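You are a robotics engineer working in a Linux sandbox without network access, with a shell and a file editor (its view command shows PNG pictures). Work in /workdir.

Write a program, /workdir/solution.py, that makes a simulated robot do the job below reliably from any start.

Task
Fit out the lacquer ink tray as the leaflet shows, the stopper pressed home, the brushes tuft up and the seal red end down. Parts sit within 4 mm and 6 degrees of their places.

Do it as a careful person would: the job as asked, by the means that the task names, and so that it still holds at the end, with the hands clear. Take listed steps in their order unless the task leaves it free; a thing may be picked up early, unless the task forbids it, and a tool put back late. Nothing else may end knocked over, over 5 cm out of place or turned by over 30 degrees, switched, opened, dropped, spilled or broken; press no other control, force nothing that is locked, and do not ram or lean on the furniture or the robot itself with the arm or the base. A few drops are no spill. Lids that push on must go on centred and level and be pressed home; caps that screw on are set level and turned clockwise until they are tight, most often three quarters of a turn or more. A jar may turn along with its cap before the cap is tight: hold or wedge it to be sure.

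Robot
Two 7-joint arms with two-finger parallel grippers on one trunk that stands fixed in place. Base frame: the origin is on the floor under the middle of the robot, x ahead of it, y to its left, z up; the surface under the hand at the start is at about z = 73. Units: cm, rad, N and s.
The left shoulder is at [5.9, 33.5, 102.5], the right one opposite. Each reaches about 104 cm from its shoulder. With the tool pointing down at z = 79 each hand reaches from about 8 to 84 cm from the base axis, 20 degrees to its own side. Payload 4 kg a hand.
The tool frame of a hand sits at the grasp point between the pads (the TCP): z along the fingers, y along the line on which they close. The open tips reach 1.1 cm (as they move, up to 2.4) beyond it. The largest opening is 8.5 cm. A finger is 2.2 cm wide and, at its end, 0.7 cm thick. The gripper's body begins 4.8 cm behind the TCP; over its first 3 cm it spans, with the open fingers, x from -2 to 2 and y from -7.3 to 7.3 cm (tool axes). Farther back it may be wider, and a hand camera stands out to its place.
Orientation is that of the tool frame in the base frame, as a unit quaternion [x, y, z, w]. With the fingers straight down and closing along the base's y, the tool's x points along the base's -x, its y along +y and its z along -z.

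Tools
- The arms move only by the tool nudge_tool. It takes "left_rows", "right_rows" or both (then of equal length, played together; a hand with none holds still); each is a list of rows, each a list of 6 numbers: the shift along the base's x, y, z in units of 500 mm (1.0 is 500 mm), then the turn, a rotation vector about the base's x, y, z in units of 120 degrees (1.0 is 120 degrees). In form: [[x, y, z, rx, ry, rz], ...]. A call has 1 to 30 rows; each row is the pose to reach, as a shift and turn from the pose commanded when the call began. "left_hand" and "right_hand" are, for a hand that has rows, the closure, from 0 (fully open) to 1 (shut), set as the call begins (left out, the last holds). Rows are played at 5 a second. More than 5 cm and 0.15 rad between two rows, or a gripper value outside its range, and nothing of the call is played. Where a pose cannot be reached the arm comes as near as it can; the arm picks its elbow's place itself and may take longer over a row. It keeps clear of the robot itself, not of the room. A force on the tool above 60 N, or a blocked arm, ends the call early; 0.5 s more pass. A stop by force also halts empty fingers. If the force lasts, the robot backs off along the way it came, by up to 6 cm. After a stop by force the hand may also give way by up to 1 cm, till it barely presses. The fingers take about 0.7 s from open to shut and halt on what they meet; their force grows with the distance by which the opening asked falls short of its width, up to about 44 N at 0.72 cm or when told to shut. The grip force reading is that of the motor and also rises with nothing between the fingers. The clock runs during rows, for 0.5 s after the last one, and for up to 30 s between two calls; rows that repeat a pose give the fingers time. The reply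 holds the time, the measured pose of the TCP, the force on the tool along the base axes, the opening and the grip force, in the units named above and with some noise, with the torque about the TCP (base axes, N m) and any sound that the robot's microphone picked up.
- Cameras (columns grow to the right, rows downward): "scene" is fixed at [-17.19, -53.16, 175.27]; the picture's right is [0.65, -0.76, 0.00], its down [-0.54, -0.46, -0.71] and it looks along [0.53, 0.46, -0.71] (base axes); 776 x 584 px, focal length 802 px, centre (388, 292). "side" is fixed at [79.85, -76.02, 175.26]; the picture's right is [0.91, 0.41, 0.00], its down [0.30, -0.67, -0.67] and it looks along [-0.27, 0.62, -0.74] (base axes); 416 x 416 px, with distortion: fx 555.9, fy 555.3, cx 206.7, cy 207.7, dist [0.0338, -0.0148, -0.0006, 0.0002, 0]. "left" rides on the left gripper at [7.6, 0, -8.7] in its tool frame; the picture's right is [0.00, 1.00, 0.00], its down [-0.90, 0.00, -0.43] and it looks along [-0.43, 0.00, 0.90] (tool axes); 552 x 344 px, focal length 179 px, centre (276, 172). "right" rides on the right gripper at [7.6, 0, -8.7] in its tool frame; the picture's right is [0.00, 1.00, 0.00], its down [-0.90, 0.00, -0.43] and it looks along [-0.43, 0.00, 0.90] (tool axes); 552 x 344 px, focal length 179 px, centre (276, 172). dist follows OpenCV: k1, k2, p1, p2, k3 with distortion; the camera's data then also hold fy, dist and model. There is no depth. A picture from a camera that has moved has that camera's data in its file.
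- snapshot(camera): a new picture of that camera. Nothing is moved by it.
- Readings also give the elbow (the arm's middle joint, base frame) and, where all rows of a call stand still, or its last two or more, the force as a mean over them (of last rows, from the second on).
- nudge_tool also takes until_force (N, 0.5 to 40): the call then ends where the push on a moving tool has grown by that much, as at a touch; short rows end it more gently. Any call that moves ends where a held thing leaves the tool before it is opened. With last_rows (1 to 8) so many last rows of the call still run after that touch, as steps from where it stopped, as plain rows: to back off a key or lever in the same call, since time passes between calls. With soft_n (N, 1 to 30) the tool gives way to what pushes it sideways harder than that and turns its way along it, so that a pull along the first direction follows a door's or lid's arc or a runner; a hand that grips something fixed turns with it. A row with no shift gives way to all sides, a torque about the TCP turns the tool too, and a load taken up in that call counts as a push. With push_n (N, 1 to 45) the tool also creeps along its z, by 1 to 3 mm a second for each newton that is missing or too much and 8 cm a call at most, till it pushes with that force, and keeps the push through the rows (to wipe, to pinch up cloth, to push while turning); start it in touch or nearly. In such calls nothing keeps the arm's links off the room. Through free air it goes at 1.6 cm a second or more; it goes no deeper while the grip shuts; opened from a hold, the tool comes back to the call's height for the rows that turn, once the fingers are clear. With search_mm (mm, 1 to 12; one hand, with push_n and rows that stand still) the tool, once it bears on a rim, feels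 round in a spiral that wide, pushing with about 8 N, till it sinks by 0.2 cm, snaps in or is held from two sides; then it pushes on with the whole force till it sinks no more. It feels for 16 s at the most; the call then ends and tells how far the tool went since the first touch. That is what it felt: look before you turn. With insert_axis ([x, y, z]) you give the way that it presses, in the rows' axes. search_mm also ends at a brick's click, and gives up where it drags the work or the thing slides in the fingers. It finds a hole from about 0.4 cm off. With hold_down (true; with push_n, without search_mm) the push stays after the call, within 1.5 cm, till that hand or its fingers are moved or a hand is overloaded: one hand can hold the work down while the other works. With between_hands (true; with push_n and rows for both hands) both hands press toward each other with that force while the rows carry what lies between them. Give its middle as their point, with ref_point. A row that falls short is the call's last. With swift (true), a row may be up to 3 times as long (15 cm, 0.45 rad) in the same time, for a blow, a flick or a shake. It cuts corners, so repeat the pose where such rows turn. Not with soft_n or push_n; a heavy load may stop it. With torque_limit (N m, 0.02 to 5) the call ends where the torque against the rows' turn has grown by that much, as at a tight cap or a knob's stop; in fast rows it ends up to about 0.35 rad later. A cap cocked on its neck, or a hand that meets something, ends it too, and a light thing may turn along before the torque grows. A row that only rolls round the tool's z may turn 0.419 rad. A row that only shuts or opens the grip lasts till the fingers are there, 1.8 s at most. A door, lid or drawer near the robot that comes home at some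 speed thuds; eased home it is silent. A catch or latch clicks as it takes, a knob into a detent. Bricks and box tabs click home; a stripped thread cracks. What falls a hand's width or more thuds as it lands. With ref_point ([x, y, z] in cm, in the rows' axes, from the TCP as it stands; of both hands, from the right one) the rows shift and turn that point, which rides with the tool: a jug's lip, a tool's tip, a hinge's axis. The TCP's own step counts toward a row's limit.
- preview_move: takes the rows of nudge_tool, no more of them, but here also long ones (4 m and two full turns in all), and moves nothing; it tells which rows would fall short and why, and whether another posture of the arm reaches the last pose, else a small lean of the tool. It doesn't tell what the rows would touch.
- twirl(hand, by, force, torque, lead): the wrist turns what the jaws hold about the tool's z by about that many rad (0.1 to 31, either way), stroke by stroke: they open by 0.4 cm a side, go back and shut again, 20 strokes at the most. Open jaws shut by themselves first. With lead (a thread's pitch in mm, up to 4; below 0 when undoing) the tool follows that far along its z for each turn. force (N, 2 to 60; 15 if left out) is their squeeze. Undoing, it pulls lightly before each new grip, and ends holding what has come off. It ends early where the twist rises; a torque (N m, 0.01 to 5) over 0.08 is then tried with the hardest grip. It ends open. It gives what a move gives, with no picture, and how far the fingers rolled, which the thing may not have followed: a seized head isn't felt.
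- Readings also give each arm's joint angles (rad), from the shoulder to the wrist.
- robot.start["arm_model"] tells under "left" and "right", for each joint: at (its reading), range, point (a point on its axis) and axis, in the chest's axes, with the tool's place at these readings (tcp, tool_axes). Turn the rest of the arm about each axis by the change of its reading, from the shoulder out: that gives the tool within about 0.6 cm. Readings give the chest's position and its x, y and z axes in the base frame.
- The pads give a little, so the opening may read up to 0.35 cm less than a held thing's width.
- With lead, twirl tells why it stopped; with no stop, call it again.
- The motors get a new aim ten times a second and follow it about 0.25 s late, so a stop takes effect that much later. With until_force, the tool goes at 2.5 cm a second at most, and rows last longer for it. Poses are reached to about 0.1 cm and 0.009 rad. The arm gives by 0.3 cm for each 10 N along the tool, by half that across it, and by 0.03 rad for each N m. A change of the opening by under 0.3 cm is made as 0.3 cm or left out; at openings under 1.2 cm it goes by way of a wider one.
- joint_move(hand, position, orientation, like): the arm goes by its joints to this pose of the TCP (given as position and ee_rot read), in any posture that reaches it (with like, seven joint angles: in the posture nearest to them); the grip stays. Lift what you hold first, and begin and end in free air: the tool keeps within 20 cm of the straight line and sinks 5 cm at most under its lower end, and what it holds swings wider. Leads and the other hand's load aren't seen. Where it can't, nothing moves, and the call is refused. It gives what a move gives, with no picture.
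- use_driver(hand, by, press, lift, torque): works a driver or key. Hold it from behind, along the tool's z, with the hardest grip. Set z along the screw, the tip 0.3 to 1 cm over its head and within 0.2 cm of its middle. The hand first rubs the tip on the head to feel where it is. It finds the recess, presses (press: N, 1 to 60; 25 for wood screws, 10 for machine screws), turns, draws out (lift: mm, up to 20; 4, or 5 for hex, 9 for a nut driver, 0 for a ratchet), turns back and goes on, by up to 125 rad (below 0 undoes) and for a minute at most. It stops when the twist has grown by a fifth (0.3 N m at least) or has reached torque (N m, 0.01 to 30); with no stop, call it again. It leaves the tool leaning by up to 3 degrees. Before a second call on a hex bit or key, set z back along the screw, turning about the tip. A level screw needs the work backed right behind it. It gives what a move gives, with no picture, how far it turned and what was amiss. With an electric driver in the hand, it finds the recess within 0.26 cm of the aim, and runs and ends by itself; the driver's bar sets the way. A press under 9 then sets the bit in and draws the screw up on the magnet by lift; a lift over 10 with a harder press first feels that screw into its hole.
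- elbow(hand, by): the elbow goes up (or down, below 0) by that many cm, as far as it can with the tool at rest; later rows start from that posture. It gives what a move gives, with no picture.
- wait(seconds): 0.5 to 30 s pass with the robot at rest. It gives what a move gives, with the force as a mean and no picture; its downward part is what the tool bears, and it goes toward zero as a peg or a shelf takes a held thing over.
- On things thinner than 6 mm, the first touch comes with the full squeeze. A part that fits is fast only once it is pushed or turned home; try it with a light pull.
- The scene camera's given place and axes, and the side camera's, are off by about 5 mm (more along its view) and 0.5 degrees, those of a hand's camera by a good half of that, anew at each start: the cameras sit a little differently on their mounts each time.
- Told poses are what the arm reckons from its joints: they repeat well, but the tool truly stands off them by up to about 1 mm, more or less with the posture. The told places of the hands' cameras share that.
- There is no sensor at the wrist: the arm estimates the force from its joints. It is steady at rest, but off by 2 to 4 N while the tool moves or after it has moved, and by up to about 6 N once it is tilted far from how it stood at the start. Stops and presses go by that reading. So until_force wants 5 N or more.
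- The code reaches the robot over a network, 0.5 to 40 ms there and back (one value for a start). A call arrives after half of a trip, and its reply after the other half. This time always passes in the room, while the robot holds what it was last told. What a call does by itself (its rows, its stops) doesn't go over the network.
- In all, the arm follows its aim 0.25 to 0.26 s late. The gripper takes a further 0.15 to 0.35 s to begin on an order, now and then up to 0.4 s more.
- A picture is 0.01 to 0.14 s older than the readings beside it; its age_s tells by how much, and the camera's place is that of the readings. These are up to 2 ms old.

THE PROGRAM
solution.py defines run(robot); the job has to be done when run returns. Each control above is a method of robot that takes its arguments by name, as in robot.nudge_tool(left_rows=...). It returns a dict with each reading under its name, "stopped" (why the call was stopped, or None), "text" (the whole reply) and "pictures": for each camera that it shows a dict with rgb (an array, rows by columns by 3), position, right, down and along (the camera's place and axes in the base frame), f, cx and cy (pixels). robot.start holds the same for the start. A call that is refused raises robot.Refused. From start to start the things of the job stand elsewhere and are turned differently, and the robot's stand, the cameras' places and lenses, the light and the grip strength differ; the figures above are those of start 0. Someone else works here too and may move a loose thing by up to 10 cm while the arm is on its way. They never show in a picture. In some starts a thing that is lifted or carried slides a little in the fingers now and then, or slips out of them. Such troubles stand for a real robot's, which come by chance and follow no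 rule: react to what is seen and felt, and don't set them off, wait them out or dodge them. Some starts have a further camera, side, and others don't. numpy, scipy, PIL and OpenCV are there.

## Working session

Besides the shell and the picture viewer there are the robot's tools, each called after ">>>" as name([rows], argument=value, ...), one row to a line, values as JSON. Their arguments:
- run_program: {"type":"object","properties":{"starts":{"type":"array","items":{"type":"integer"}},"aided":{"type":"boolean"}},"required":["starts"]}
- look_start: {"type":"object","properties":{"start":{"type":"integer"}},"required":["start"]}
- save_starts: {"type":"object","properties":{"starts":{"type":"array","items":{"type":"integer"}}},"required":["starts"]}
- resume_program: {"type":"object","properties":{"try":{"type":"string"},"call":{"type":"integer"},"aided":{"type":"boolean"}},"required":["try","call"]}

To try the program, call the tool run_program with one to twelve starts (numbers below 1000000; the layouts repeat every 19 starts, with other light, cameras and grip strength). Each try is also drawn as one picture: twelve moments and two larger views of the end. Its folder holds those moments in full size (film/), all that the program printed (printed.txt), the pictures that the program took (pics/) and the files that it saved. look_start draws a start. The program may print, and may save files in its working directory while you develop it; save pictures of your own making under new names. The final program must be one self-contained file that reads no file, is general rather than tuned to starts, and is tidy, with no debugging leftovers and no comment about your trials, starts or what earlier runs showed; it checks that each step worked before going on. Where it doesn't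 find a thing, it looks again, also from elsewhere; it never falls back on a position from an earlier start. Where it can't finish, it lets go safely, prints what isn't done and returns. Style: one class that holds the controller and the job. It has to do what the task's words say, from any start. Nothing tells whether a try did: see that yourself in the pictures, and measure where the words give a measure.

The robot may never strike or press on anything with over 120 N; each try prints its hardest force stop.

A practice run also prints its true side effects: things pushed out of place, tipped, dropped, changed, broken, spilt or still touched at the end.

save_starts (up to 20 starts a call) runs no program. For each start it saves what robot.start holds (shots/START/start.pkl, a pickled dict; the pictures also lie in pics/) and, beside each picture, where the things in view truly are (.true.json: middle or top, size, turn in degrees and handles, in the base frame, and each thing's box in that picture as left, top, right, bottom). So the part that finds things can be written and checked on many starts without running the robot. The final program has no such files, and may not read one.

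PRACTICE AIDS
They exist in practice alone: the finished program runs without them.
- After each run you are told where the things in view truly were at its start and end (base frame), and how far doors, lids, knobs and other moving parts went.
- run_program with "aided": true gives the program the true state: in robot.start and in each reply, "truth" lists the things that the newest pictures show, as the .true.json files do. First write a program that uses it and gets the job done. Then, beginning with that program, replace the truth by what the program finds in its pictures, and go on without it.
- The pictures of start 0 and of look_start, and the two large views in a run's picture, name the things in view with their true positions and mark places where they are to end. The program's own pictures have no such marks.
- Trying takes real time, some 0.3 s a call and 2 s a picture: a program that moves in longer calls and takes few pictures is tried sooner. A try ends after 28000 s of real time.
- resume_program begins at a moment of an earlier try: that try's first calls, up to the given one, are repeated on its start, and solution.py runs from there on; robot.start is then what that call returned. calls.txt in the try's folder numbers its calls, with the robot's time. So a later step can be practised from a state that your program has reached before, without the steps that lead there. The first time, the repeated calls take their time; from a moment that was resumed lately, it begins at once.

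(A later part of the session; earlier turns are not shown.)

View /workdir/v/a.png

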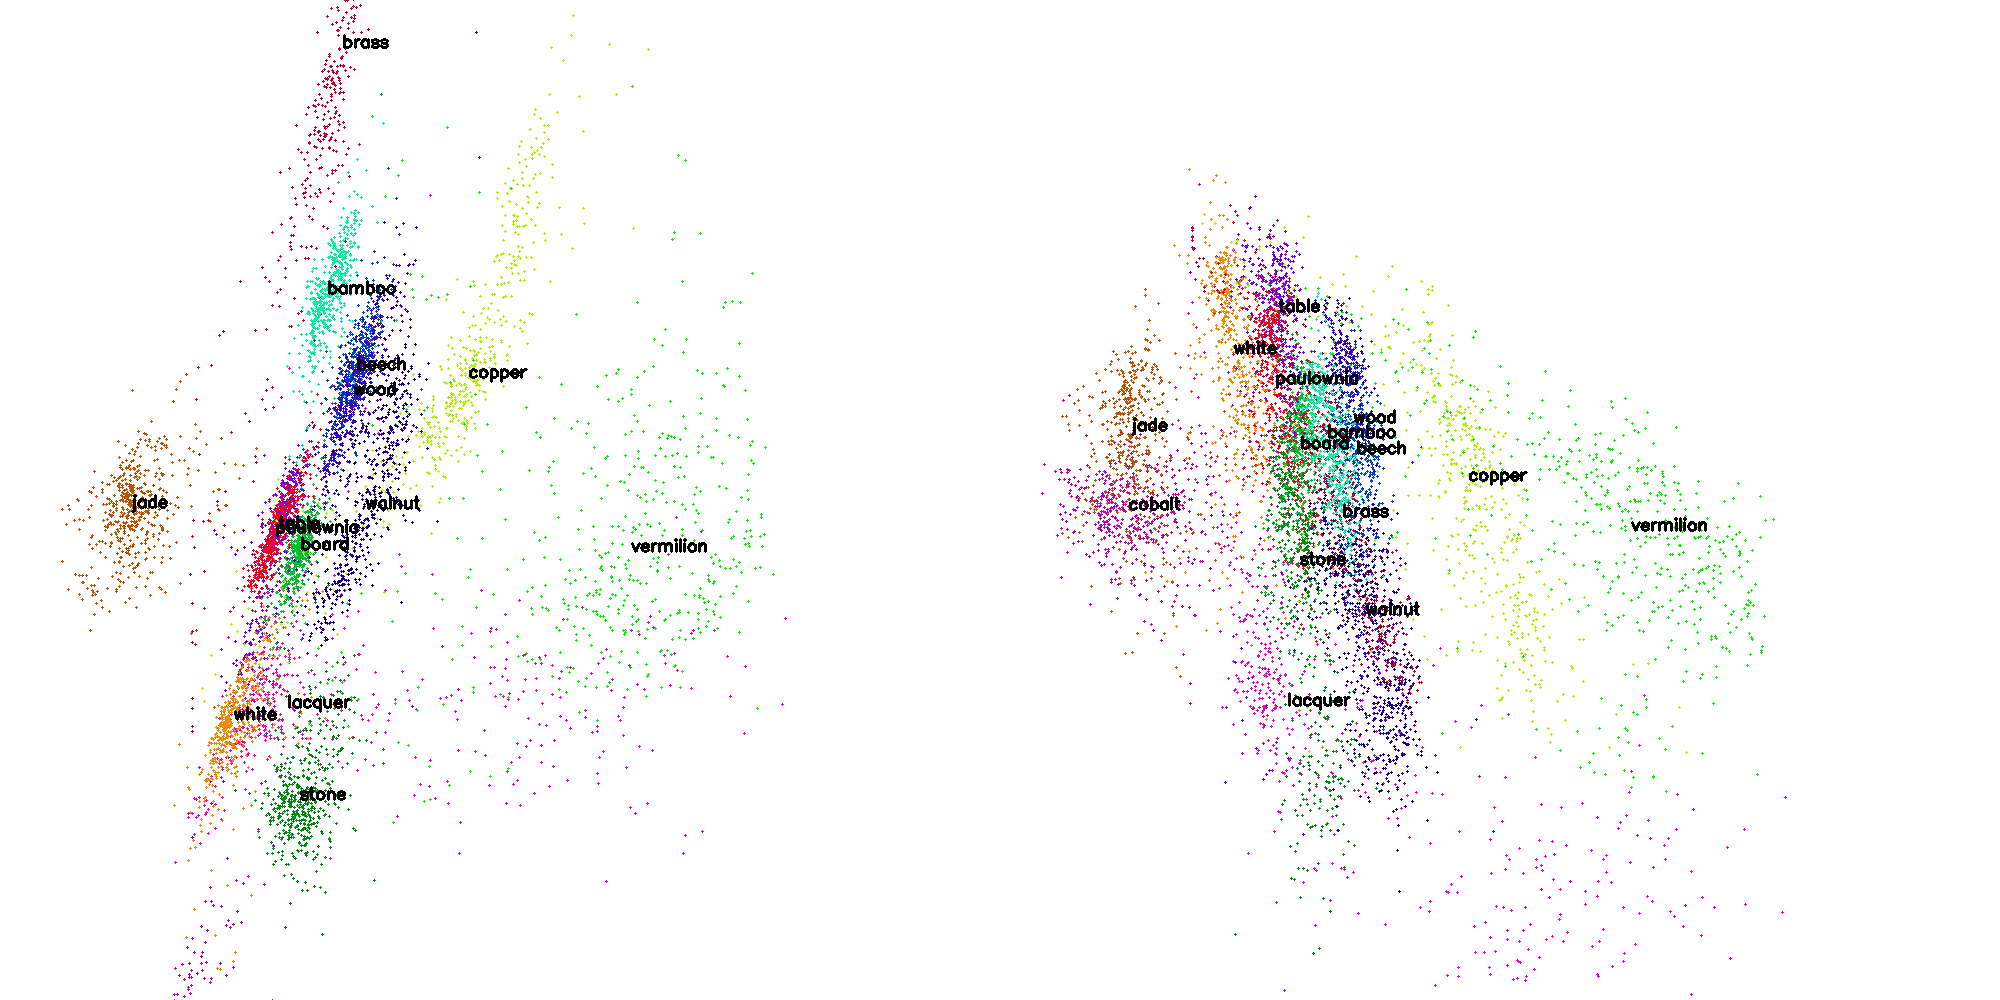

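```bash
cd /workdir && ls && wc -l src/*.py *.py && cat src/a_geometry.py
```

```text
base.py
colours.pkl
dev.py
exp1.py
exp2.py
exp3.py
exp_base.py
mont.py
mounts.pkl
pics
runs
shots
solution.py
src
start0
t_bias.py
t_cal.py
t_col.py
t_dims.py
t_dims2.py
t_kin.py
t_ov.py
t_ov2.py
t_prof.py
t_prof2.py
t_prof3.py
truth.py
util.py
v
  239 src/a_geometry.py
  112 src/b_models.py
  129 src/c_vision.py
   27 base.py
   88 dev.py
   37 exp1.py
   64 exp2.py
   43 exp3.py
   41 exp_base.py
   15 mont.py
  323 solution.py
   18 t_bias.py
   10 t_cal.py
   44 t_col.py
   48 t_dims.py
   33 t_dims2.py
    8 t_kin.py
   16 t_ov.py
   11 t_ov2.py
   10 t_prof.py
   12 t_prof2.py
   17 t_prof3.py
   12 truth.py
   19 util.py
 1376 total
"""Fits out the lacquer ink tray as its leaflet shows.

Every part is modelled by convex solids and found by fitting that model to pictures of the hand
cameras. A planner picks a grasp that is clear both where the part lies and where it belongs,
each part is set in by touch, and every step is checked before the next one begins.
Lengths are in cm, angles in degrees unless said otherwise, and a pose is a 4 x 4 matrix.
"""
import itertools
from types import SimpleNamespace

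import cv2
import numpy as np
from scipy.spatial.transform import Rotation


# ---------------------------------------------------------------------------------- geometry

def shift(x=0.0, y=0.0, z=0.0):
    pose = np.eye(4)
    pose[:3, 3] = x, y, z
    return pose


def turn(axis, degrees):
    pose = np.eye(4)
    i, j = {"x": (1, 2), "y": (2, 0), "z": (0, 1)}[axis]
    cos, sin = np.cos(np.radians(degrees)), np.sin(np.radians(degrees))
    pose[i, i], pose[i, j], pose[j, i], pose[j, j] = cos, -sin, sin, cos
    return pose


def rigid(steps):
    """Poses from six numbers each: a shift and a rotation vector (rad)."""
    steps = np.asarray(steps, float)
    poses = np.zeros(steps.shape[:-1] + (4, 4))
    poses[..., :3, :3] = Rotation.from_rotvec(steps[..., 3:]).as_matrix()
    poses[..., :3, 3] = steps[..., :3]
    poses[..., 3, 3] = 1.0
    return poses


def stepped(pose, steps, about=None):
    """The pose shifted along the base axes and turned about a point, its origin by default."""
    about = pose[:3, 3] if about is None else about
    return shift(*about) @ rigid(steps) @ shift(*-about) @ pose


def difference(start, end):
    """The step that leads from one pose to another."""
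    rotation = Rotation.from_matrix(end[:3, :3] @ start[:3, :3].T)
    return np.r_[end[:3, 3] - start[:3, 3], rotation.as_rotvec()]


def inverse(pose):
    return np.linalg.inv(pose)


def carry(pose, points):
    """Points taken through one pose, or through each of a stack of poses."""
    moved = points @ np.swapaxes(pose[..., :3, :3], -1, -2)
    return moved + (pose[:3, 3] if pose.ndim == 2 else pose[..., None, :3, 3])


def unit(vectors):
    return vectors / np.maximum(np.linalg.norm(vectors, axis=-1, keepdims=True), 1e-9)


def angle(one, other):
    return np.degrees(np.arccos(np.clip(unit(one) @ unit(other), -1.0, 1.0)))


def prism(lower, upper, material):
    """The convex solid between two rings of corners, each running counter-clockwise."""
    corners = np.vstack([lower, upper]).astype(float)
    lower, upper = np.split(corners, 2)
    sides = np.cross(np.roll(lower + upper, -1, 0) - lower - upper, upper - lower)
    top = np.cross(lower[1] - lower[0], lower[2] - lower[1])
    normals = unit(np.vstack([sides, top, -top]))
    return SimpleNamespace(corners=corners, normals=normals, material=material,
                           offsets=(corners @ normals.T).max(0))


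def box(xs, ys, zs, material):
    ring = [(xs[0], ys[0]), (xs[1], ys[0]), (xs[1], ys[1]), (xs[0], ys[1])]
    return prism([(*p, zs[0]) for p in ring], [(*p, zs[1]) for p in ring], material)


def block(width, length, zs, material, at=(0.0, 0.0)):
    return box(at[0] + np.array([-0.5, 0.5]) * width, at[1] + np.array([-0.5, 0.5]) * length,
               zs, material)


def drum(radii, zs, material, at=(0.0, 0.0)):
    """An upright cylinder, or with two radii a cone."""
    radii = np.broadcast_to(radii, 2)
    count = 24 if radii.max() > 1.0 else 16
    phase = np.arange(count) * 2 * np.pi / count
    ring = np.c_[np.cos(phase), np.sin(phase), np.zeros(count)] / np.cos(np.pi / count) ** 0.5
    return prism(*(ring * r + (*at, z) for r, z in zip(radii, zs)), material)


def wedge(xs, ring, material):
    """A solid with this outline in y and z."""
    return prism(*([(x, *p) for p in ring] for x in xs), material)


def hoop(inner, outer, zs, material, count=20):
    """A round wall, made of straight pieces."""
    pieces = []
    for a, b in zip(range(count), range(1, count + 1)):
        ring = [r * np.exp(2j * np.pi * k / count) / np.cos(np.pi / count) ** 0.5
                for r, k in ((inner, a), (outer, a), (outer, b), (inner, b))]
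        pieces.append(prism(*([(p.real, p.imag, z) for p in ring] for z in zs), material))
    return pieces


def placed(pose, solids):
    result = []
    for solid in solids:
        normals = solid.normals @ pose[:3, :3].T
        result.append(SimpleNamespace(corners=carry(pose, solid.corners), normals=normals,
                                      offsets=solid.offsets + normals @ pose[:3, 3],
                                      material=solid.material))
    return result


def clearance(points, solids, limit=3.0):
    """How far each point is from the solids, up to a limit; below 0 it is inside one."""
    result = np.full(len(points), float(limit))
    low, high = points.min(0) - limit, points.max(0) + limit
    for solid in solids:
        if (solid.corners.max(0) > low).all() and (solid.corners.min(0) < high).all():
            result = np.minimum(result, (solid.normals @ points.T - solid.offsets[:, None]).max(0))
    return result


def strike(solid, origin, rays):
    """How far along each ray the solid is met (inf for a miss), and on which face."""
    slope = (solid.normals @ rays.T) + 1e-12
    reach = (solid.offsets - solid.normals @ origin)[:, None] / slope
    enter = np.where(slope < 0, reach, -np.inf)
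    near, far = enter.max(0), np.where(slope > 0, reach, np.inf).min(0)
    return np.where((near < far) & (near > 0), near, np.inf), enter.argmax(0)


def edge_points(solids, spacing):
    """Points along all edges of the solids, with the direction and the length that each stands for."""
    rows = []
    for solid in solids:
        lower, upper = np.split(solid.corners, 2)
        for a, b in zip(np.vstack([lower, upper, lower]),
                        np.vstack([np.roll(lower, -1, 0), np.roll(upper, -1, 0), upper])):
            length = np.linalg.norm(b - a)
            if length > 0.04:
                count = int(length / spacing + 0.987)
                for share in (np.arange(count) + 0.5) / count:
                    rows.append([*(a + share * (b - a)), *((b - a) / length), length / count])
    rows = np.array(rows)
    rows = rows[clearance(rows[:, :3], solids) > -0.004]
    return SimpleNamespace(points=rows[:, :3], along=rows[:, 3:6], length=rows[:, 6])


def hull_points(solids, spacing):
    """Points that cover the edges and the side faces of the solids."""
    points = []
    for solid in solids:
        lower, upper = np.split(solid.corners, 2)
        levels = int(np.linalg.norm(upper - lower, axis=1).max() / spacing + 1.9)
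        for level in np.linspace(0, 1, levels):
            ring = lower + level * (upper - lower)
            if len(ring) > 4:
                stride = max(1, min(4, int(spacing / np.linalg.norm(ring[1] - ring[0]))))
                points.extend(ring[::stride])
                continue
            for a, b in zip(ring, np.roll(ring, -1, 0)):
                count = int(np.linalg.norm(b - a) / spacing + 0.999)
                points.extend(np.linspace(a, b, count, endpoint=False))
    return np.array(points)


# ------------------------------------------------------------------------------------ the arms

SIDE = {"left": 1.0, "right": -1.0}
SHOULDER = np.array([6.0, 33.0, 102.48])
UPPER_ARM, FOREARM, WRIST = 42.08, 31.43, 30.95
LINK_OFFSETS = 1.18, -1.29
JOINT_LIMITS = np.array([[-3.05, -2.2, -3.05, 0.035, -3.05, -2.04, -3.05],
                         [3.05, 2.2, 3.05, 2.53, 3.05, 2.04, 3.05]])
SWIVELS = np.radians(np.arange(-30, 81, 5.0))
DOWN = np.diag([-1.0, 1.0, -1.0, 1.0])


def mirrored(hand, pose):
    """The right arm is the mirror image of the left one."""
    mirror = np.diag([1.0, SIDE[hand], 1.0, 1.0])
    return mirror @ pose @ mirror


def forward(hand, joints):
    """The tool's pose at these joint angles, and the places of the elbow and the wrist."""
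    q = np.degrees(joints)
    elbow = (shift(*SHOULDER) @ turn("z", -q[0]) @ turn("y", q[1])
             @ shift(0, LINK_OFFSETS[0], UPPER_ARM) @ turn("z", q[2]))
    wrist = elbow @ turn("y", q[3]) @ shift(0, LINK_OFFSETS[1], FOREARM) @ turn("z", q[4])
    tool = wrist @ turn("y", q[5]) @ turn("z", q[6] - 180) @ shift(z=WRIST)
    return tuple(mirrored(hand, pose) for pose in (tool, elbow, wrist))


def postures(hand, tool):
    """Joint angles for this pose over the elbow's circle, and how awkward each set is."""
    tool = mirrored(hand, tool)
    up, (tool_x, _, tool_z) = np.array([0.0, 0.0, 1.0]), tool[:3, :3].T
    line = aim = np.tile(tool[:3, 3] - WRIST * tool_z - SHOULDER, (len(SWIVELS), 1))
    for _ in range(3):
        span = np.linalg.norm(aim, axis=1, keepdims=True)
        way = aim / span
        outward = unit(np.cross(up, way))
        bulge = np.cos(SWIVELS)[:, None] * np.cross(way, outward) + np.sin(SWIVELS)[:, None] * outward
        cosine = np.clip((UPPER_ARM ** 2 + span ** 2 - FOREARM ** 2) / (2 * UPPER_ARM * span), -1, 0.9999)
        upper = cosine * way + np.sqrt(1 - cosine ** 2) * bulge
        fore = unit(aim - UPPER_ARM * upper)
        axis2, axis4 = unit(np.cross(up, upper)), unit(np.cross(bulge, way))
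        aim = line - LINK_OFFSETS[0] * axis2 - LINK_OFFSETS[1] * axis4
    axis6 = unit(np.cross(fore, tool_z))
    axis6 *= np.where((axis6 * axis4).sum(1, keepdims=True) < 0, -1, 1)

    def swing(a, b, axis):
        return np.arctan2((np.cross(a, b) * axis).sum(-1), (a * b).sum(-1))

    joints = np.stack([-np.arctan2(upper[:, 1], upper[:, 0]), np.arccos(upper[:, 2]),
                       swing(axis2, axis4, upper), swing(upper, fore, axis4),
                       swing(axis4, axis6, fore), swing(fore, tool_z, axis6),
                       swing(np.cross(axis6, tool_z), -tool_x, tool_z)], 1)
    room = np.minimum(joints - JOINT_LIMITS[0], JOINT_LIMITS[1] - joints)
    cost = (0.3 * (SWIVELS - 0.35) ** 2 + 6 * (np.maximum(0.4 - room, 0) ** 2).sum(1)
            + 6 * np.maximum(0.3 - joints[:, 1], 0) ** 2 + 4 * np.maximum(0.35 - abs(joints[:, 5]), 0) ** 2
            + 0.5 * np.maximum(abs(joints[:, 4]) - 1.0, 0) ** 2)
    unusable = (room.min(1) < 0.08) | (span[:, 0] > UPPER_ARM + FOREARM - 0.5) | (joints[:, 1] < 0.1)
    return joints, np.where(unusable, np.inf, cost)
```

```bash
cd /workdir && cat src/b_models.py src/c_vision.py
```

```text
# ------------------------------------------------------------------------------------- models
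# The tray's frame has its origin on the board under the tray's middle, x to the right and y away
# from the robot. A part's frame has its origin under the part's middle.

TABLE_HEIGHT, BOARD, FLOOR, WALL = 73.0, 0.9, 0.6, 2.0
SLOT_X, SLOT_Y = -2.4, 2.5
RACK_HOLES = {"bamboo brush": (17.0, 14.0), "black brush": (23.0, 14.0), "red brush": (29.0, 14.0)}
STAND_HOLES = {"bamboo brush": 6.3, "black brush": 2.1, "red brush": -2.1, "seal": -6.3}


def tray_solids():
    """The floor, the walls, and the linings that have the slots for the dividers."""
    height, slot = (FLOOR, WALL - 0.05), 0.35
    solids = [box((-9.3, 9.3), (-9.5, 9.5), (0.0, FLOOR), "lacquer"),
              box((-8.6, 8.6), (-8.8, 8.8), (0.1, FLOOR + 0.002), "red lacquer")]
    solids += [box(xs, (-9.5, 9.5), height, "lacquer") for xs in ((-9.3, -8.9), (8.5, 9.3))]
    solids += [box((-9.3, 9.3), ys, height, "lacquer") for ys in ((-9.5, -9.1), (9.1, 9.5))]
    solids.append(box((4.1, 4.5), (-8.7, 8.7), height, "lacquer"))
    for ys in ((-9.2, -8.7), (8.7, 9.2)):
        solids += [box(xs, ys, height, "lacquer") for xs in ((-8.5, SLOT_X - slot), (SLOT_X + slot, 8.5))]
    for xs in ((-9.0, -8.5), (3.7, 4.2)):
        solids += [box(xs, ys, height, "lacquer") for ys in ((-9.2, SLOT_Y - slot), (SLOT_Y + slot, 9.2))]
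    return solids


def fixture_solids():
    """The board's rack, cleats and stopper block."""
    solids = [block(17.0, 3.0, (0.0, 3.2), "beech", (23.0, 14.0)),
              block(1.8, 1.8, (0.0, 1.2), "beech", (-27.6, 15.0))]
    solids += [block(4.0, 0.6, (0.0, 0.8), "beech", (-17.0, y)) for y in (8.5, 13.5)]
    solids += [block(2.4, 0.4, (0.0, 0.5), "beech", (x * reach, y + side))
               for y, reach in ((14.0, 4.5), (18.0, 7.1)) for x in (-1, 1) for side in (-0.55, 0.55)]
    return solids


def ground_solids():
    """The board, the table, and the room that the leaflet takes."""
    return [box((-33.0, 33.0), (-12.0, 20.0), (-BOARD, 0.0), "board"),
            box((-80.0, 38.0), (-20.0, 44.0), (-4.0, -BOARD), "table"),
            wedge((-24.0, 24.0), [(22.2, -BOARD), (49.0, -BOARD), (49.0, 26.0), (40.5, 26.0)], "paper")]


def gripper_solids(gap):
    """The gripper and the wrist in the tool's frame; the two pads come first."""
    tip, half = fingertip(gap), gap / 2
    outline = [(-1.1, tip - 3.75), (1.1, tip - 3.75), (1.1, tip - 0.4), (0.7, tip), (-0.7, tip), (-1.1, tip - 0.4)]
    knuckle = (5.9 + 0.16 * gap, -5.8 - 0.3 * gap)
    finger = [prism(*([(x, y, z) for x, z in outline] for y in (half + 0.7, half)), "gripper"),
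              box((-0.8, 0.8), (half + 0.7, half + 1.3), (tip - 4.2, tip - 0.6), "gripper"),
              wedge((-1.4, 1.4), [(half + 0.1, tip - 4.9), (half + 3.0, tip - 4.9), (half + 2.9, tip - 3.7),
                                  (half + 1.2, tip - 2.9), (half + 0.1, tip - 3.7)], "gripper"),
              wedge((-1.95, 1.95), [(0.6, -9.0), (knuckle[0], knuckle[1] - 1.0), (knuckle[0], knuckle[1] + 0.5),
                                    (half + 2.9, tip - 4.2), (half + 0.1, tip - 3.9), (0.6, -5.5)], "gripper")]
    pairs = zip(finger, placed(turn("z", 180), finger))
    return [solid for pair in pairs for solid in pair] + [
        prism([(-3.1, -4.2, -9.5), (3.1, -4.2, -9.5), (3.1, 4.2, -9.5), (-3.1, 4.2, -9.5)],
              [(-2.0, -3.2, -4.8), (2.0, -3.2, -4.8), (2.0, 3.2, -4.8), (-2.0, 3.2, -4.8)], "gripper"),
        drum(3.9, (-24.0, -9.5), "gripper"), drum(5.2, (-37.0, -24.0), "gripper"),
        box((3.7, 9.5), (-1.3, 1.3), (-11.8, -7.7), "gripper"),
        box((3.0, 7.4), (-4.6, 4.6), (-16.0, -13.5), "gripper"),
        box((-5.6, -3.1), (-1.5, 1.5), (-11.3, -7.8), "gripper")]


def fingertip(gap):
    """How far the fingers reach beyond the tool's point at this opening."""
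    return np.sqrt(5.71 ** 2 - (gap / 2 - 0.49) ** 2) - 3.2


def divider_solids(length, notch_at, bridge):
    return [box((-length / 2, notch_at - 0.36), (-0.29, 0.29), (0.0, 1.4), "paulownia"),
            box((notch_at + 0.36, length / 2), (-0.29, 0.29), (0.0, 1.4), "paulownia"),
            block(0.74, 0.58, bridge, "paulownia", (notch_at, 0.0))]


def rim_solids(inner, zs, material):
    """The raised border of the inkstone or of the rest."""
    return ([box(xs, (-5.28, 5.28), zs, material) for xs in ((-2.77, -inner[0]), (inner[0], 2.77))]
            + [box((-inner[0], inner[0]), ys, zs, material) for ys in ((-5.28, -inner[1]), (inner[1], 5.28))])


def brush_solids(radius, ferrule, length, material):
    belly = ferrule + 1.3 + (length - ferrule - 1.3) * 0.4
    return [drum(radius, (0.0, ferrule), material), drum(radius + 0.04, (ferrule, ferrule + 1.3), "lacquer"),
            drum(radius, (ferrule + 1.3, belly), "white"), drum((radius, 0.08), (belly, length), "white")]


def part_solids():
    basin = [(-4.7, 0.0), (4.7, 0.0), (4.7, 1.3), (1.7, 2.2), (-4.7, 2.2)]
    spout = placed(shift(1.6, 0.0, 2.15) @ turn("y", 40), [drum((0.24, 0.15), (0.0, 1.45), "copper")])
    return {
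        "short divider": divider_solids(12.78, 0.0, (0.0, 0.7)),
        "long divider": divider_solids(17.98, SLOT_Y, (0.7, 1.4)),
        "inkstone": [wedge((-2.2, 2.2), basin, "stone"), *rim_solids((2.2, 4.7), (0.0, 2.48), "stone")],
        "rest": [block(5.54, 10.56, (0.0, 1.9), "wood"), *rim_solids((1.25, 4.37), (1.9, 2.38), "wood")],
        "pot": [drum(2.6, (0.1, 1.4), "white"), drum(2.3, (0.0, 0.1), "white"),
                drum(2.1, (1.3, 1.403), "paste"), *hoop(2.1, 2.6, (1.4, 2.47), "white")],
        "dropper": [drum(2.5, (0.0, 2.15), "copper"), drum((2.45, 0.8), (2.15, 2.5), "copper"),
                    drum(0.8, (2.5, 3.5), "copper"), drum(0.4, (3.49, 3.503), "hole"), *spout],
        "lid": [drum((1.9, 2.05), (0.0, 0.5), "white"), drum(2.6, (0.5, 0.8), "cobalt"),
                drum((2.6, 0.73), (0.8, 1.28), "cobalt"), drum(0.73, (1.28, 2.5), "white")],
        "stopper": [drum(0.35, (0.0, 0.9), "brass"), drum(0.75, (0.9, 1.1), "brass"),
                    drum(0.65, (1.1, 2.35), "brass")],
        "ink stick": [block(2.18, 8.38, (0.0, 1.49), "vermilion")],
        "stand": [block(3.76, 17.0, (0.0, 3.6), "walnut"), block(1.7, 1.7, (3.59, 3.603), "hole", (0.0, -6.3))]
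        + [drum(radius, (3.59, 3.603), "hole", (0.0, y)) for radius, y in ((0.63, 6.3), (0.53, 2.1), (0.43, -2.1))],
        "seal": [block(1.58, 1.58, (0.003, 6.2), "jade"), block(1.5, 1.5, (0.0, 0.03), "paste")],
        "bamboo brush": brush_solids(0.6, 13.3, 19.1, "bamboo"),
        "black brush": brush_solids(0.5, 12.2, 17.4, "lacquer"),
        "red brush": brush_solids(0.4, 11.2, 15.7, "vermilion"),
    }


# ------------------------------------------------------------------------------------- seeing

def camera(pose, focal, centre, shape):
    return SimpleNamespace(pose=pose, focal=focal, centre=np.array(centre, float), shape=shape)


def project(view, points):
    """The pixels of these points, and their depths."""
    local = (points - view.pose[:3, 3]) @ view.pose[:3, :3]
    depth = np.maximum(local[..., 2], 0.05)
    return view.centre + view.focal * local[..., :2] / depth[..., None], depth


def render(view, solids, onto=None):
    """The depth and the material that each pixel would show."""
    depth, material = ((np.full(view.shape, np.inf), np.zeros(view.shape, int)) if onto is None
                       else (layer.copy() for layer in onto))
    size = np.array(view.shape[::-1])
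    for solid in solids:
        pixels, depths = project(view, solid.corners)
        low = np.clip(np.floor(pixels.min(0)), 0, size).astype(int)
        high = np.clip(np.ceil(pixels.max(0)) + 1, 0, size).astype(int)
        if depths.max() < 0.1 or (high <= low).any():
            continue
        window = np.s_[low[1]:high[1], low[0]:high[0]]
        rows, columns = np.mgrid[window]
        rays = np.stack([columns - view.centre[0], rows - view.centre[1], np.full(rows.shape, view.focal)], -1)
        reach = strike(solid, view.pose[:3, 3], rays.reshape(-1, 3) @ view.pose[:3, :3].T / view.focal)[0]
        nearer = reach.reshape(rows.shape) < depth[window]
        depth[window][nearer] = reach[nearer.ravel()]
        material[window][nearer] = MATERIALS.index(solid.material)
    return depth, material


def sample(image, pixels):
    """The picture's values between its pixels."""
    flat = pixels.reshape(-1, pixels.shape[-2], 2).astype(np.float32)
    values = cv2.remap(image, flat, None, cv2.INTER_LINEAR, borderMode=cv2.BORDER_REPLICATE)
    return values.reshape(pixels.shape[:-1] + image.shape[2:])


def outline(model, pose, eye):
    """Which of the model's edge points show from this place as a border, a fold or a change of colour."""
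    eye = carry(inverse(pose), eye)
    points = model.edges.points
    rays = points - eye
    distance = np.linalg.norm(rays, axis=1)
    across = unit(np.cross(rays, model.edges.along))
    rays = unit(np.vstack([rays + 0.012 * across, rays - 0.012 * across]))
    reach, normal, material = np.full(len(rays), 1e3), np.zeros_like(rays), np.zeros(len(rays), int)
    for solid in model.solids:
        met, face = strike(solid, eye, rays)
        nearer = met < reach
        reach[nearer], normal[nearer] = met[nearer], solid.normals[face[nearer]]
        material[nearer] = MATERIALS.index(solid.material)
    (near, far), normals, materials = np.sort(np.split(reach, 2), 0), np.split(normal, 2), np.split(material, 2)
    return (near > distance - 0.15) & ((far > distance + 0.4) | (materials[0] != materials[1])
                                       | ((normals[0] * normals[1]).sum(1) < 0.8))


def unhidden(cover, pixels, depths):
    """Whether the points lie in the picture and before all else that it shows."""
    cells = np.clip(pixels / 2 + 0.25, 0, np.array(cover.shape[::-1]) - 1).astype(int)
    return depths < cover[cells[..., 1], cells[..., 0]]


def edge_terms(view, cover, model, pose, reach):
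    """Looks across each edge of the model for the edge in the picture.

    Returns rows of: the edge point, how its pixel moves with it, the way to the edge found and its weight.
    """
    shown = outline(model, pose, view.pose[:3, 3])
    points, along = carry(pose, model.edges.points[shown]), model.edges.along[shown] @ pose[:3, :3].T
    pixels, depths = project(view, points)
    free = unhidden(cover, pixels, depths)
    if not free.any():
        return np.zeros((0, 8))
    points, pixels, depths = points[free], pixels[free], depths[free]
    run = (project(view, points + 0.01 * along[free])[0] - pixels) * 100 * model.edges.length[shown][free, None]
    tangent = unit(run)
    normal = tangent[:, ::-1] * (1, -1)
    offsets = np.arange(-reach - 1, reach + 1.1, 0.5)
    lines = pixels[:, None] + offsets[:, None] * normal[:, None]
    profile = sum(sample(view.image, lines + side * tangent[:, None]) for side in (-1, 0, 1)) / 3
    slope = np.linalg.norm(profile[:, 2:] - profile[:, :-2], axis=2)
    before, here, after = slope[:, :-2], slope[:, 1:-1], slope[:, 2:]
    contrast = here / (profile[:, 2:-2].mean(2) + DARK) * (here >= before) * (here > after)
    merit = np.sqrt(contrast) * np.exp(-(offsets[2:-2] / reach) ** 2)
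    pick = np.arange(len(points)), merit.argmax(1)
    way = offsets[2:-2][pick[1]] + 0.25 * (after - before)[pick] / np.maximum((2 * here - before - after)[pick], 1e-6)
    weight = contrast[pick] ** 2 / (contrast[pick] ** 2 + EDGE_NOISE ** 2) * np.minimum(np.linalg.norm(run, axis=1) / 3, 1.0)
    lean = ((pixels - view.centre) * normal).sum(1, keepdims=True) / view.focal
    gradient = np.c_[normal, -lean] @ view.pose[:3, :3].T * (view.focal / depths[:, None])
    return np.c_[points, gradient, np.clip(way, -reach, reach), weight]


def levers(terms, about):
    """How each edge point's pixel moves with a step about this point."""
    return np.c_[terms[:, 3:6], np.cross(terms[:, :3] - about, terms[:, 3:6])]


def robust_step(matrix, terms, stiffness, strain, scale):
    """The step that lays the model's edges on those found, against springs to the expected pose."""
    step = np.zeros(matrix.shape[1])
    for _ in range(4):
        weight = terms[:, 7] / (1 + ((terms[:, 6] - matrix @ step) / scale) ** 2) ** 2
        information = matrix.T @ (matrix * weight[:, None]) + stiffness
        step = np.linalg.solve(information, matrix.T @ (weight * terms[:, 6]) - stiffness @ strain)
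    return step


def springs(spread, axes=np.eye(3)):
    """The stiffness for a pose known to within these spreads (cm and degrees) along these axes."""
    frame = np.kron(np.eye(2), axes)
    return frame @ np.diag((np.asarray(spread, float) * np.repeat([1.0, np.pi / 180], 3)) ** -2) @ frame.T


def align(sights, model, pose, stiffness, reaches=(4, 3, 2, 2), expected=None, about=None):
    """The pose at which the model's edges lie on those of the pictures."""
    expected = pose if expected is None else expected
    middle = shift(*(model.middle if about is None else about))
    for reach in reaches:
        terms = np.vstack([edge_terms(view, cover, model, pose, reach) for view, cover in sights])
        centre = (pose @ middle)[:3, 3]
        strain = difference(expected @ middle, pose @ middle)
        pose = stepped(pose, robust_step(levers(terms, centre), terms, stiffness, strain, reach / 2), centre)
    return pose
```

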